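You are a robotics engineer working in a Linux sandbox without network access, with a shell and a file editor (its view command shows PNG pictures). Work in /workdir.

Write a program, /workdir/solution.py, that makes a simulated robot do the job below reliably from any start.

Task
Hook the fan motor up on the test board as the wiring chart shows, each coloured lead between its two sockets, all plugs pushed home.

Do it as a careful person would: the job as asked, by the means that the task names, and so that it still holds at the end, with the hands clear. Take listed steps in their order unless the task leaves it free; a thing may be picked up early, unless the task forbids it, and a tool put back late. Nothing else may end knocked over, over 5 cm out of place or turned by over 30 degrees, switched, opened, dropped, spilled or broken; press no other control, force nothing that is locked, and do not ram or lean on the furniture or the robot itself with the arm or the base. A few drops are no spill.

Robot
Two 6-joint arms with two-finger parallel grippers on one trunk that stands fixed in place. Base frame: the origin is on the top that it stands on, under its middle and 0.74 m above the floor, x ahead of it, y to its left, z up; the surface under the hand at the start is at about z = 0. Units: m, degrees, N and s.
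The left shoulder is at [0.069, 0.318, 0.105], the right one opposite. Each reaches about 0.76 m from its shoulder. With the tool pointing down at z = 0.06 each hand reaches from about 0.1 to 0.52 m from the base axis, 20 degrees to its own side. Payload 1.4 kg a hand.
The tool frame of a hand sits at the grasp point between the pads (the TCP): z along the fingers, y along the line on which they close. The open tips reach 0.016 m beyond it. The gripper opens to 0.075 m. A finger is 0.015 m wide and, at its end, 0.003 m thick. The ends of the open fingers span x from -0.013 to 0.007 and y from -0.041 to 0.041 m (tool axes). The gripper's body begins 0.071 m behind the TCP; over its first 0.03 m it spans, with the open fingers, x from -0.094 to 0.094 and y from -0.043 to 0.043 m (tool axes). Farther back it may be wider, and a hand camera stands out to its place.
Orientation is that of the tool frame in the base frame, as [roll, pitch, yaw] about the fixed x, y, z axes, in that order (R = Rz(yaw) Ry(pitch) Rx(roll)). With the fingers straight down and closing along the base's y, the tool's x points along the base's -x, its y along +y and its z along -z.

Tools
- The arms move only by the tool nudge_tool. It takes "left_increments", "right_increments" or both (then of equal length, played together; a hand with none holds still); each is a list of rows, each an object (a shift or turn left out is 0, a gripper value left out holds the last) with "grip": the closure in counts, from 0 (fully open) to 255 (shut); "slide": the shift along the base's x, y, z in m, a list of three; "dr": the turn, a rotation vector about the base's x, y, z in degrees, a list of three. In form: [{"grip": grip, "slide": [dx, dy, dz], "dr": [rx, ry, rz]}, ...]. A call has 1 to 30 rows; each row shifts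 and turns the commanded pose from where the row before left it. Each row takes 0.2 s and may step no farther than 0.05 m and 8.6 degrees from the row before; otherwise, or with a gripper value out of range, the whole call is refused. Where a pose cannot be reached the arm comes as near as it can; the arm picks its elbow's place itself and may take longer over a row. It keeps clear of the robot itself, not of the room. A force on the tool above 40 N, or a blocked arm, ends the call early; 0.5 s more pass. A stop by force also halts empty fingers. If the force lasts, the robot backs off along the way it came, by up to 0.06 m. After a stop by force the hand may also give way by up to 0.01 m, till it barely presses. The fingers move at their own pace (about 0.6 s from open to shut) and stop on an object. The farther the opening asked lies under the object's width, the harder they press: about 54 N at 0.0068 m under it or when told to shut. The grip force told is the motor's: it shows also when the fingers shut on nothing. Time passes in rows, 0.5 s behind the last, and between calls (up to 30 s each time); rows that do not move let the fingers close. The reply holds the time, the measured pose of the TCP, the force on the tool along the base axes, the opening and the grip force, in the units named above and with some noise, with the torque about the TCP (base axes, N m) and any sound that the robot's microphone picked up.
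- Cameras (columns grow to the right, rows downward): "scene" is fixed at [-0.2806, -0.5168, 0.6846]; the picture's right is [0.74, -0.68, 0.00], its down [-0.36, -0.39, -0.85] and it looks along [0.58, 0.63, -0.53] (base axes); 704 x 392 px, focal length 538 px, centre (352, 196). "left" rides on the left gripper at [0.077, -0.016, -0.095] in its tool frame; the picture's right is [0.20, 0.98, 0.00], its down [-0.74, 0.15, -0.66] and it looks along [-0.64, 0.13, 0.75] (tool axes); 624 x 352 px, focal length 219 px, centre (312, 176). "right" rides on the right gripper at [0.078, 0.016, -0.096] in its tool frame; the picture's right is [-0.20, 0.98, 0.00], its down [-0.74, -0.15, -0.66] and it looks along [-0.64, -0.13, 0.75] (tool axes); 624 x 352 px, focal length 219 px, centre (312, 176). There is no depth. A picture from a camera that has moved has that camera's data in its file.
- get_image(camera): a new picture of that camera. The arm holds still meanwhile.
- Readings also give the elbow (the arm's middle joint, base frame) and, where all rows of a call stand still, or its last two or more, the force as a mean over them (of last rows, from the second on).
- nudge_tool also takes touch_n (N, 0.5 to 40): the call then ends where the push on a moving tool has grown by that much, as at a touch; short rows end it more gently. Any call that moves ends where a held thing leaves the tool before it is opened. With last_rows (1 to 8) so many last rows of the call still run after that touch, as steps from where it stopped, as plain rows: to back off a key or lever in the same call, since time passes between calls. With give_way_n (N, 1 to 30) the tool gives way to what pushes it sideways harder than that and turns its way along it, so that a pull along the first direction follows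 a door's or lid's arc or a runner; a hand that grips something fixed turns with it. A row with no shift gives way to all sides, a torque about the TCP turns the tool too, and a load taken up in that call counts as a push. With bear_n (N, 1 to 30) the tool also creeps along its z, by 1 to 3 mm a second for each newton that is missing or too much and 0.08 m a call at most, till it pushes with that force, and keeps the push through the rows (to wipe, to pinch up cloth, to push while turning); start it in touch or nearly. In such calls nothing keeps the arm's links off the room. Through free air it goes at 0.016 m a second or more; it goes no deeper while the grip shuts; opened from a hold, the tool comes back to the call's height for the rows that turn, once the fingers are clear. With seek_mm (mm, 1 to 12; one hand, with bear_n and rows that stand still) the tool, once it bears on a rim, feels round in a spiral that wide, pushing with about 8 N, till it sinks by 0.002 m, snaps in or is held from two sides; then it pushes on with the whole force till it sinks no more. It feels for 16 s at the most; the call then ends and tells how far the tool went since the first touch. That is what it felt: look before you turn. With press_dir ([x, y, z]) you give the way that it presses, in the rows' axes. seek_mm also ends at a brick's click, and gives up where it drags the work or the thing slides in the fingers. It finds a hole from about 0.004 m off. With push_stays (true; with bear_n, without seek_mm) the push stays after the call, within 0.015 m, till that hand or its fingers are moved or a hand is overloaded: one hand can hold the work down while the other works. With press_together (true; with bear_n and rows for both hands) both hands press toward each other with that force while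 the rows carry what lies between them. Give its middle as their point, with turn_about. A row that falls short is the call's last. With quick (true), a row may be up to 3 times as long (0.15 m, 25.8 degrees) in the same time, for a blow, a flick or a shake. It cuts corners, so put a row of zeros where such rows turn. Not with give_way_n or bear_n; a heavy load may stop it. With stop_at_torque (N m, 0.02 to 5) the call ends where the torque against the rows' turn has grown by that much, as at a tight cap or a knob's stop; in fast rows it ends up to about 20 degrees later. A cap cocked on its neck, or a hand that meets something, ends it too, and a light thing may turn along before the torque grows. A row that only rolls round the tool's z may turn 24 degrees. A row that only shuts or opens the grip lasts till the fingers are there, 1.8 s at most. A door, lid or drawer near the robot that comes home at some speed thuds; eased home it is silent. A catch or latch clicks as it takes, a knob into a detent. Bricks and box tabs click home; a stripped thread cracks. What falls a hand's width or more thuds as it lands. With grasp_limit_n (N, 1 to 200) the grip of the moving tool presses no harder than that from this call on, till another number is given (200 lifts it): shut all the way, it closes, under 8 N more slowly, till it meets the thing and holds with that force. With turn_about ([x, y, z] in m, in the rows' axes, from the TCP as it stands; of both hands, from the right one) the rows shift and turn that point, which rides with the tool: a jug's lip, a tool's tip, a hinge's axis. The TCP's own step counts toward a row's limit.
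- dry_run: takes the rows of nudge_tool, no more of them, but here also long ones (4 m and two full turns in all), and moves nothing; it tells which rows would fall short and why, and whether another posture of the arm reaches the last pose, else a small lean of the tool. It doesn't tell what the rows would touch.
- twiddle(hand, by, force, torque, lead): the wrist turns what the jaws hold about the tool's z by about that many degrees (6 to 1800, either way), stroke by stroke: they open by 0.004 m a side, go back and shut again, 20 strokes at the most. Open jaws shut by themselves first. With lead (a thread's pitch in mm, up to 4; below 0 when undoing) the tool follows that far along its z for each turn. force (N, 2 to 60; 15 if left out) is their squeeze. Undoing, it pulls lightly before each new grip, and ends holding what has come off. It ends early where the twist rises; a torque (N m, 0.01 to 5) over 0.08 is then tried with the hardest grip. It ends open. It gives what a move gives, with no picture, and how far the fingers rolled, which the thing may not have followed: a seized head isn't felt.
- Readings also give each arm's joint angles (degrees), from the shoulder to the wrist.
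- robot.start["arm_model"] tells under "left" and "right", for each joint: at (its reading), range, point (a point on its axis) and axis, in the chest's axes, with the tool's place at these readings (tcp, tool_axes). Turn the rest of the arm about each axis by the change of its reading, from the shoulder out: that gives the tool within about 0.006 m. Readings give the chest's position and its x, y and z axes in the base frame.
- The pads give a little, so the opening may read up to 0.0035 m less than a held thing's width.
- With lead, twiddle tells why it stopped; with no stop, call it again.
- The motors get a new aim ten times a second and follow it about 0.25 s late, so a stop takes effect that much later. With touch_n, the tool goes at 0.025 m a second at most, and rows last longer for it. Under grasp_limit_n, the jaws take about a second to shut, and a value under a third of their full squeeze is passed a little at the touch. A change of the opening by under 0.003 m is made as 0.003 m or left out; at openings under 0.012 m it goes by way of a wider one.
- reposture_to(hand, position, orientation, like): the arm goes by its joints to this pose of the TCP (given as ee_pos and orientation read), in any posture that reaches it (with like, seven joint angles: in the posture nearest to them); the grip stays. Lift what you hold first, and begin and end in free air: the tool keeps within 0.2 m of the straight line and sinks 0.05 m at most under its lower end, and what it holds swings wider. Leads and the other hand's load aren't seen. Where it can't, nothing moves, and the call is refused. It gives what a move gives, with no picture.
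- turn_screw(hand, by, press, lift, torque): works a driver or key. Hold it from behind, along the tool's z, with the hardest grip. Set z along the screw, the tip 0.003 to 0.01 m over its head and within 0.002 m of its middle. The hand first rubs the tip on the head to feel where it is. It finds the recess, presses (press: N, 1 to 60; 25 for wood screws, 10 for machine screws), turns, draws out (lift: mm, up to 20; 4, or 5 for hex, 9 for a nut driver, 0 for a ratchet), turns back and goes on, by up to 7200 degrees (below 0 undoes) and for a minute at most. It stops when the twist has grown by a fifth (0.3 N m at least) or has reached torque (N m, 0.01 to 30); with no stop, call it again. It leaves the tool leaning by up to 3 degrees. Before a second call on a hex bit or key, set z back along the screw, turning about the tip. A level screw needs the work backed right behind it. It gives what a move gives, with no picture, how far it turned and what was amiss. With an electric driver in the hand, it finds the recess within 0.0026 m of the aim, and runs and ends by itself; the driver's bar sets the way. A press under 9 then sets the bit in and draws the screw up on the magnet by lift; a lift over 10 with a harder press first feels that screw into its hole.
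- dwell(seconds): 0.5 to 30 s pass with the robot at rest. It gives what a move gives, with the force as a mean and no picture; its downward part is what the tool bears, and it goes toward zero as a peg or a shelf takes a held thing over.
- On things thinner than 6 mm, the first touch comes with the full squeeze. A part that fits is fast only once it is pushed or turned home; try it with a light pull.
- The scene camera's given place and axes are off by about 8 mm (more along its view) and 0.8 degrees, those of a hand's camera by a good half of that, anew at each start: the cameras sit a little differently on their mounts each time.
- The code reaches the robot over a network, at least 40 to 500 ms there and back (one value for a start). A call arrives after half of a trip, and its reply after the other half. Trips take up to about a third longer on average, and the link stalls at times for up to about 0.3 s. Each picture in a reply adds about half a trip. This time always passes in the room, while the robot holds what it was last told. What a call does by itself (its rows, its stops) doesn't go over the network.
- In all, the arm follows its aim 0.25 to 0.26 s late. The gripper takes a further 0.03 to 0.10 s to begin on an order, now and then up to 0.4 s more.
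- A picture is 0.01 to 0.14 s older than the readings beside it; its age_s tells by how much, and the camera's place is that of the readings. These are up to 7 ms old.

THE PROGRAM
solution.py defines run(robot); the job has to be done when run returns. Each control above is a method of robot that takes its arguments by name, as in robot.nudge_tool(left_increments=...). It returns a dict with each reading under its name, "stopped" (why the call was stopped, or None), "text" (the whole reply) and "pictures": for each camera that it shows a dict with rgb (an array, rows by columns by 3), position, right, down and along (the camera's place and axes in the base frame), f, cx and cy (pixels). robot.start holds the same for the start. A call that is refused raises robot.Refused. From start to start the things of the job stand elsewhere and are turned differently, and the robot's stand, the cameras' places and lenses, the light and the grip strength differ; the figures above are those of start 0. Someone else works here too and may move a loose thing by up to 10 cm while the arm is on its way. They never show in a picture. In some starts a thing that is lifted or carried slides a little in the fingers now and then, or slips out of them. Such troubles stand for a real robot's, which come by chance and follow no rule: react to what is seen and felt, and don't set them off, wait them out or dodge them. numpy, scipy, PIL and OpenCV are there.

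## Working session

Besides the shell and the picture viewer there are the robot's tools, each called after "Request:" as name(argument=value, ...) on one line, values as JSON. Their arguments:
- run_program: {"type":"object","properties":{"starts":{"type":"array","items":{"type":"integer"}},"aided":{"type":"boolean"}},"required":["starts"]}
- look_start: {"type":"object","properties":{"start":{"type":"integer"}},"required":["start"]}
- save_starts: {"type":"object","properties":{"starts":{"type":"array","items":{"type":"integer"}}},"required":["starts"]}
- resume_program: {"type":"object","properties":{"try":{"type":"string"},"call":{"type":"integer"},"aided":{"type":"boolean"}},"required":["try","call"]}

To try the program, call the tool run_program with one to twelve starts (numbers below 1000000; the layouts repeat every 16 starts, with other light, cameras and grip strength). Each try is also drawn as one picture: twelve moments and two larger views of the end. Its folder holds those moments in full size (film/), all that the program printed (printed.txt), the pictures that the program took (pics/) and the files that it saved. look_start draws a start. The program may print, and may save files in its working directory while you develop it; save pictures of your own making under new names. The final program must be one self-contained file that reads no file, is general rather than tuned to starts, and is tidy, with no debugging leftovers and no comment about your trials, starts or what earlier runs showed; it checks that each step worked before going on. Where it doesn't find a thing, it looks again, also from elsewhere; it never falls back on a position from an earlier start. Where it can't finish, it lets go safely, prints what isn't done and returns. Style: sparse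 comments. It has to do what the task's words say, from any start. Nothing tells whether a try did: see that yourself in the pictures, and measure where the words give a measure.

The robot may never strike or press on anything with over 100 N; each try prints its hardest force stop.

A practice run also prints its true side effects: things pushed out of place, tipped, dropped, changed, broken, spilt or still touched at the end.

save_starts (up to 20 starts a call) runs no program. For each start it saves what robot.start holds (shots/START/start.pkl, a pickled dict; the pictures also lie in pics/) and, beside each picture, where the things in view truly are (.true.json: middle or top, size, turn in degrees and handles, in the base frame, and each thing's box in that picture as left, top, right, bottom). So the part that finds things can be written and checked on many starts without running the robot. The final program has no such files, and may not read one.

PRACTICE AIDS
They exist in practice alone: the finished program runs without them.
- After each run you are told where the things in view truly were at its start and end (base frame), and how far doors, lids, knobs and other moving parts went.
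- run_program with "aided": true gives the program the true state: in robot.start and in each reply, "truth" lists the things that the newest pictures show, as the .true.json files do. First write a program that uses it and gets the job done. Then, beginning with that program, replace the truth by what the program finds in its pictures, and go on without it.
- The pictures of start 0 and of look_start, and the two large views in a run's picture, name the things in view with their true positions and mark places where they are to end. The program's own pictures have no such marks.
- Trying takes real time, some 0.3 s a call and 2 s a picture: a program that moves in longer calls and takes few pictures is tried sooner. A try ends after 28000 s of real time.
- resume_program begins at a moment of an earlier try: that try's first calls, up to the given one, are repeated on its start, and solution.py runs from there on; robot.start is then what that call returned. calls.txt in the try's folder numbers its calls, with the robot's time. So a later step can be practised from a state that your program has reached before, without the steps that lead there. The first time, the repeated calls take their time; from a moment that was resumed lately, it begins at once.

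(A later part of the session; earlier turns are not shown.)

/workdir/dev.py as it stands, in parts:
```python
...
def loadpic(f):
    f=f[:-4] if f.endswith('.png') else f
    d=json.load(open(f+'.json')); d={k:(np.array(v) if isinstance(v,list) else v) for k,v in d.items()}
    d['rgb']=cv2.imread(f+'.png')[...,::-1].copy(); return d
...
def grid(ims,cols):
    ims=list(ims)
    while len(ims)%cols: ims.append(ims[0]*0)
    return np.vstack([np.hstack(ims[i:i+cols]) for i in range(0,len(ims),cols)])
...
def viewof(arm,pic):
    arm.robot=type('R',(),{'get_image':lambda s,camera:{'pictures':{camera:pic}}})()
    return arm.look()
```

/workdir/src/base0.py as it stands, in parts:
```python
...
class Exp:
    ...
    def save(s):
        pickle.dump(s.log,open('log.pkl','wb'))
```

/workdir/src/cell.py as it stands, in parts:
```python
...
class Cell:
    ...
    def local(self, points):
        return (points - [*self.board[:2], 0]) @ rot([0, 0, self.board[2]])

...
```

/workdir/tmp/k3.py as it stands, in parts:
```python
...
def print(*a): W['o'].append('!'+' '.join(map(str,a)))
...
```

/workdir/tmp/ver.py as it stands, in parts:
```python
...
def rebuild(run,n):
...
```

View /workdir/tmp/a.png

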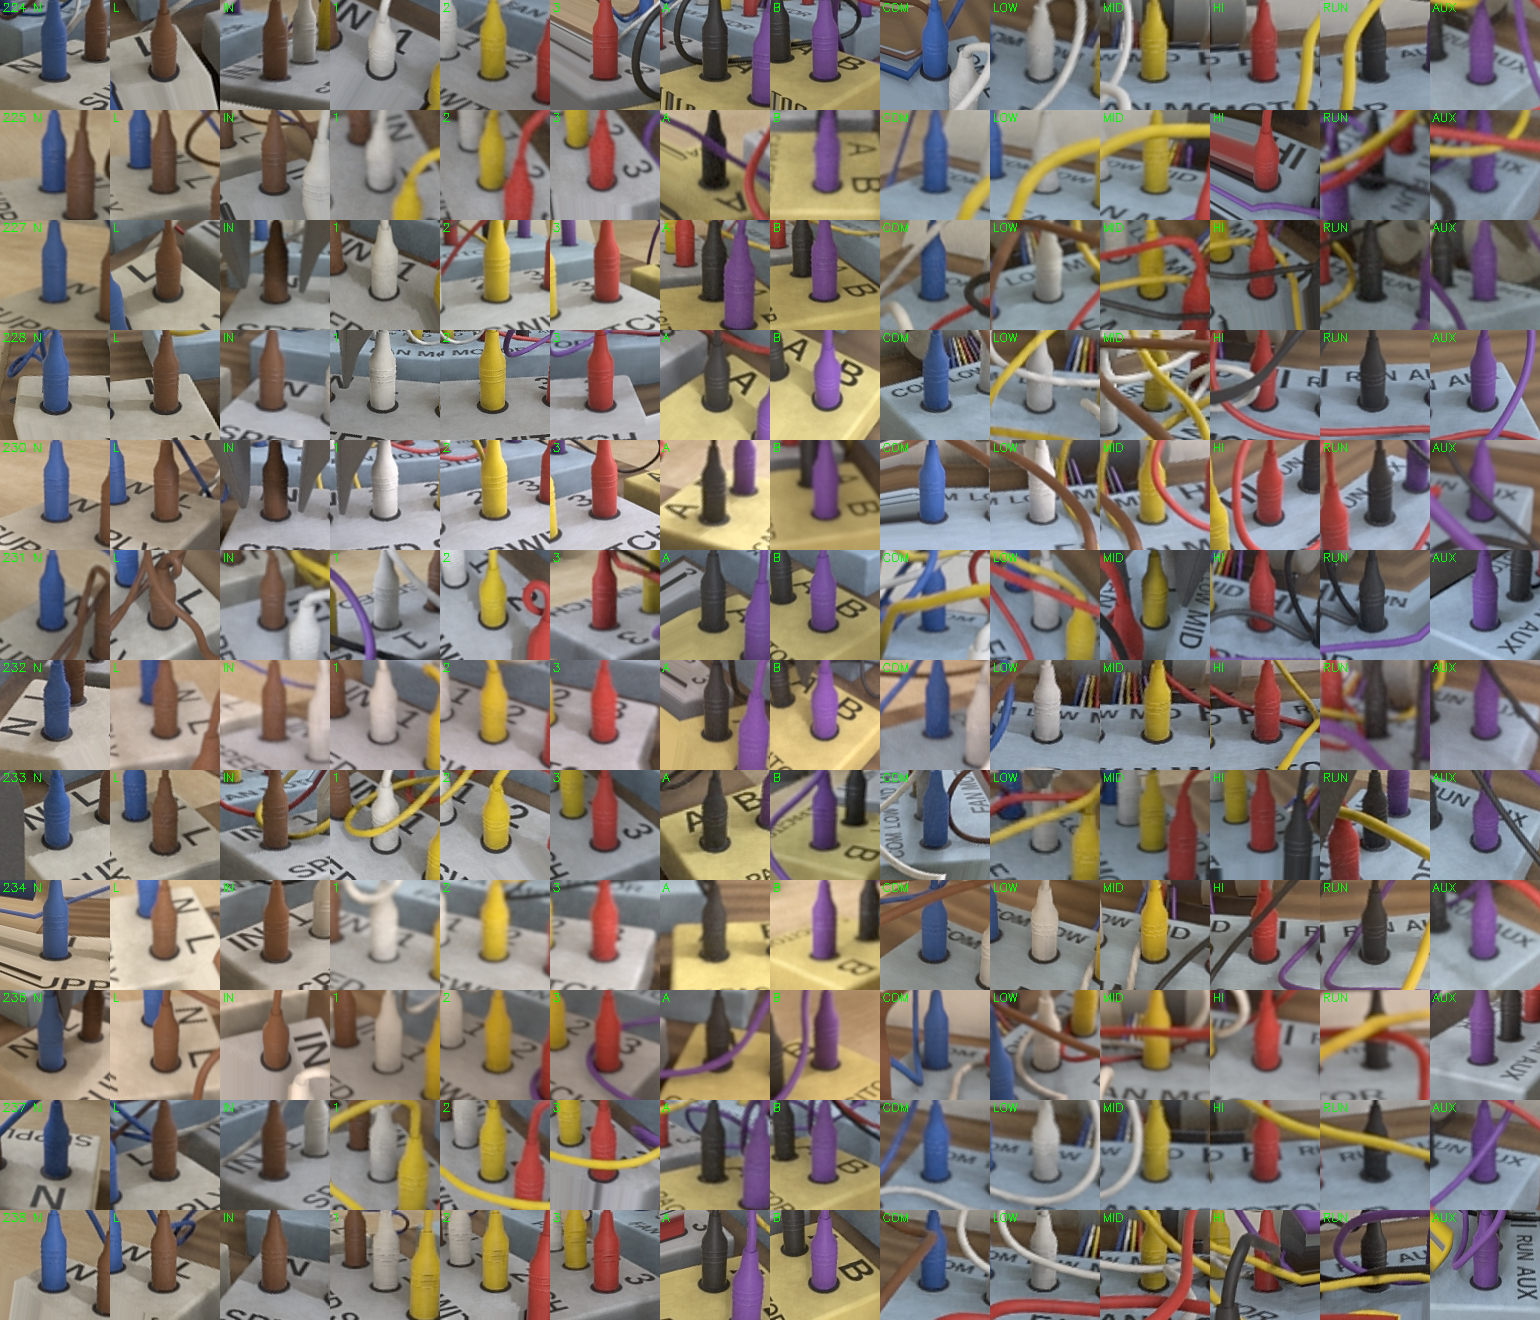

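```bash
cd /workdir; export OMP_NUM_THREADS=1; sed -n 478,505p runs/037_start225/calls.txt | awk '{printf "%s %s %s; ",$1,$2,substr($4,1,3)}'; cat > tmp/fp.py <<'E'
# fp.py RUN N a b : pictures of a final run between calls a and b
import sys; A=sys.argv[1:]; sys.argv=sys.argv[:1]; exec(open('/workdir/tmp/ver.py').read())
cell,F,calls=rebuild(A[0],A[1]); ims=[]
for f,k in zip(F,calls):
    if int(A[2])<=k<=int(A[3]):
        arm=cell.arms['right' in f]; v=viewof(arm,loadpic(f)); p,R=v.tool
        print(k,arm.side,np.round(cell.local(p)*1000),'x',np.round(R[:,0],2),'z',np.round(R[:,2],2),np.round(np.degrees(v.q)))
        im=(255*(v.rgb/255)**.8).astype(np.uint8); cv2.putText(im,str(k),(4,14),0,.5,(0,255,0),1); ims.append(im)
save('/workdir/tmp/a.png',grid(ims,2 if len(ims)<7 else 3))
E
echo; python3 tmp/fp.py 037 225 470 520
```

```text
478 1259.2 get; 479 1261.3 nud; 480 1263.3 nud; 481 1264.4 nud; 482 1265.4 nud; 483 1268.2 nud; 484 1271.0 nud; 485 1271.8 nud; 486 1273.5 nud; 487 1273.6 get; 488 1275.2 nud; 489 1276.9 nud; 490 1280.2 nud; 491 1285.5 nud; 492 1292.2 nud; 493 1294.2 nud; 494 1297.4 nud; 495 1302.7 nud; 496 1304.1 dwe; 497 1305.0 rep; 498 1306.0 nud; 499 1312.6 nud; 500 1313.6 nud; 501 1313.7 get; 502 1315.6 nud; 503 1318.4 nud; 504 1318.5 get; 505 1320.9 nud; 
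478 left [106.  76. 102.] x [-0.23 -0.85 -0.48] z [ 0.13  0.46 -0.88] [ 17.   5. 104.  71. 117.  92.]
487 left [115.  75.  70.] x [-0.24 -0.83 -0.5 ] z [ 0.13  0.49 -0.86] [ 17.   9. 108.  65. 119.  92.]
501 left [ 33. 283.  97.] x [-0.38 -0.92  0.08] z [-0.26  0.02 -0.96] [-35.  19.  91.  82.  99.  32.]
504 left [ 22. 256.  70.] x [-0.09 -0.83  0.55] z [-0.06 -0.55 -0.83] [-50.  27.  97.  84.  71.  29.]
519 left [-12.  51. 107.] x [-0.53 -0.71 -0.46] z [ 0.29  0.36 -0.89] [ 34. -21. 125.  73. 116.  86.]
```

View /workdir/tmp/a.png

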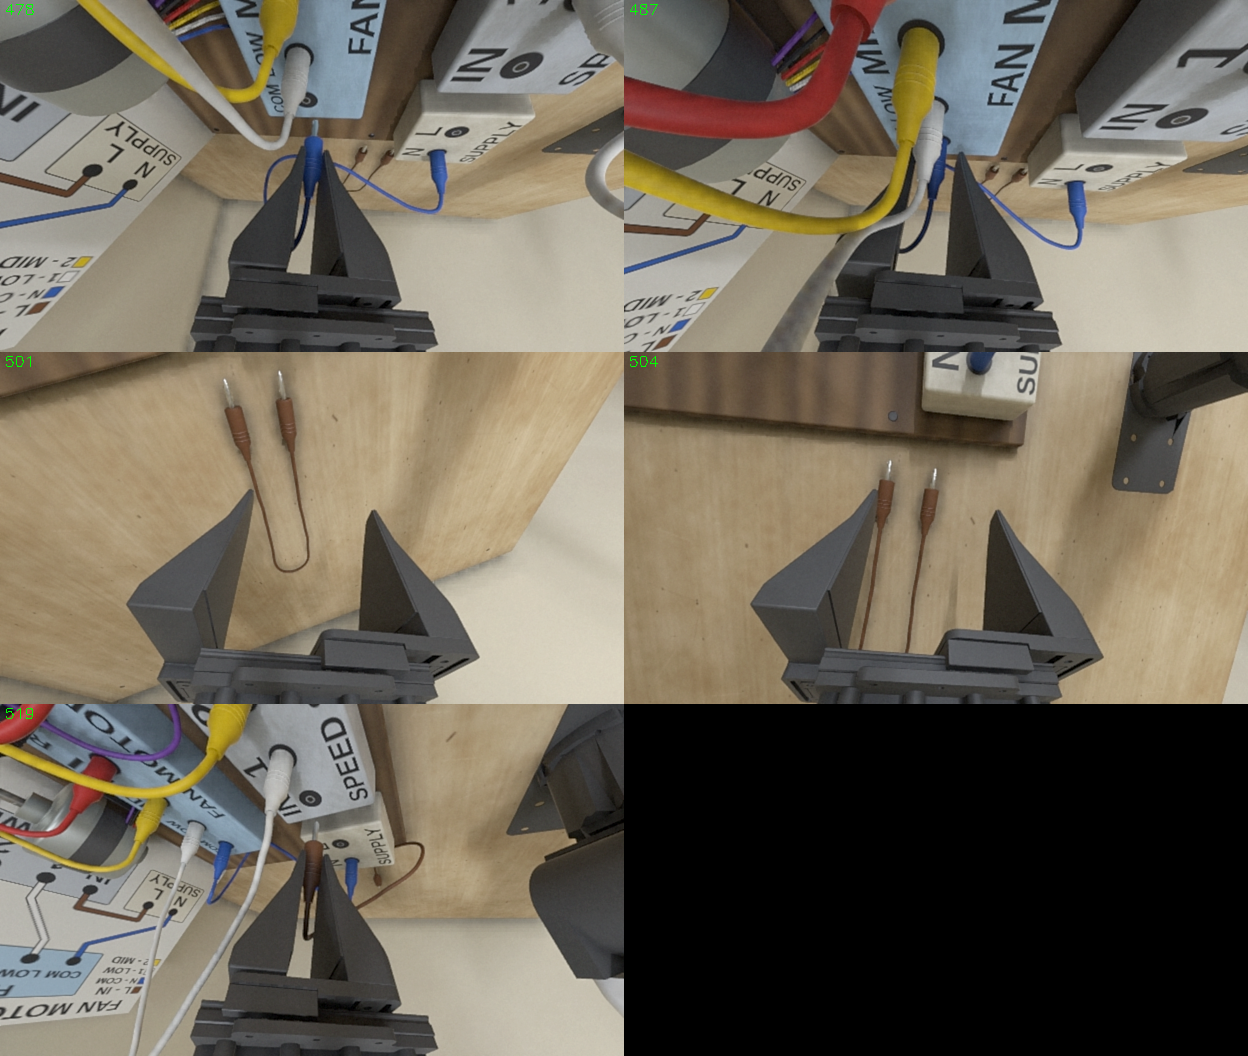

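```bash
cd /workdir && cmp solution.py old/final_v12.py && echo same && wc -l solution.py && python3 -m py_compile solution.py && echo compiles && grep -nE "open\(|pickle|np\.load|np\.save|imwrite|imread|\.save\(|truth|import " solution.py; grep -n "#" solution.py | head -60; ls
```

```text
same
1925 solution.py
compiles
2:import math
3:import re
4:from contextlib import contextmanager
5:from functools import cached_property
7:import cv2
8:import numpy as np
9:from scipy.ndimage import gaussian_filter
10:from scipy.spatial.transform import Rotation
121:          "red": ("3", "HI"), "black": ("A", "RUN"), "purple": ("B", "AUX")}  # as on the chart
261:# Calibration terms of an arm: joint offsets, camera shift and turn on its mount, sag, play, shift and tilt of its base.
284:TROUBLES = Setback, ValueError, IndexError, cv2.error  # the others are raised where a choice has no candidates
312:        self.snapped = self.popped = False  # a plug was heard to go home, or to come out
314:        self.wary = False  # a lead may hang on the hand
315:        self.outlet = 1  # the held plug's lead leaves the fingers away from the camera; -1: toward it
470:# Boxes in the board's frame, heights from the table: plate, the four blocks, motor, and the chart in steps.
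475:FOOT = (0, 0, 0.05, 0.07), (0.022, -0.095, 0.052, 0.044), (0.022, 0.095, 0.052, 0.03)  # spheres round the left base
476:CAMERA = slice(17, 19)  # of an arm's spheres
477:TETHER = 0.3  # how far the fingers may take a plug from its seated mate
774:# Mean and spread of lightness, log red/green and log green/blue, measured against the table top.
783:CONTRAST = {"black": 0.87, "brown": 0.97}  # shadows blur the outline of dark plugs
786:# Points of a plug's outline: distance from the tip, from the axis, outward normal along and across, and weight.
962:    ACROSS, UPWARD, LIFTS = np.arange(-10, 11), np.arange(-14, 15), np.arange(-6, 53)  # shifts, in quarter mm
1093:GRIP = np.array([-0.002, 0.0, 0.0107])  # where a plug's axis is to pass between the pads
1094:LEAN = 0.27  # of the hand, with the plug upright in it
1098:FIRM = 0.0112  # at a smaller opening the plug sits on the very ends of the pads
1099:OUTLET = 0.048  # a held plug's lead hangs down this far from the fingertips
1100:HANG = 0.47  # from this height a whole lead hangs clear of the wiring
1102:# Sides of the blocks against which a plug can be turned upright: x, y and the way they face.
1569:DETOUR = 4.0  # the cost of laying a plug down and taking it anew
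1571:PATIENCE = 6500  # seconds, after which nothing new is begun
1572:TURN_RISK = (-69, -63, -45, 0, 57, 63, 75, 81, 87), (9, 2.8, 1.7, 0, 0, 0.7, 1.5, 3, 9)  # by the plug's angle in the hand
1579:        self.detour, self.flops = DETOUR, []  # flops: hands and ways round that failed with the plug in work
1899:                for each in (colour, *finished):  # work at one lead may pull out another
__pycache__
dev.py
exp
fin.sh
keep
lst.py
mg.py
mk.sh
mont.py
old
pics
runs
sh.py
shots
sim.py
solution.py
src
start0
tmp
```

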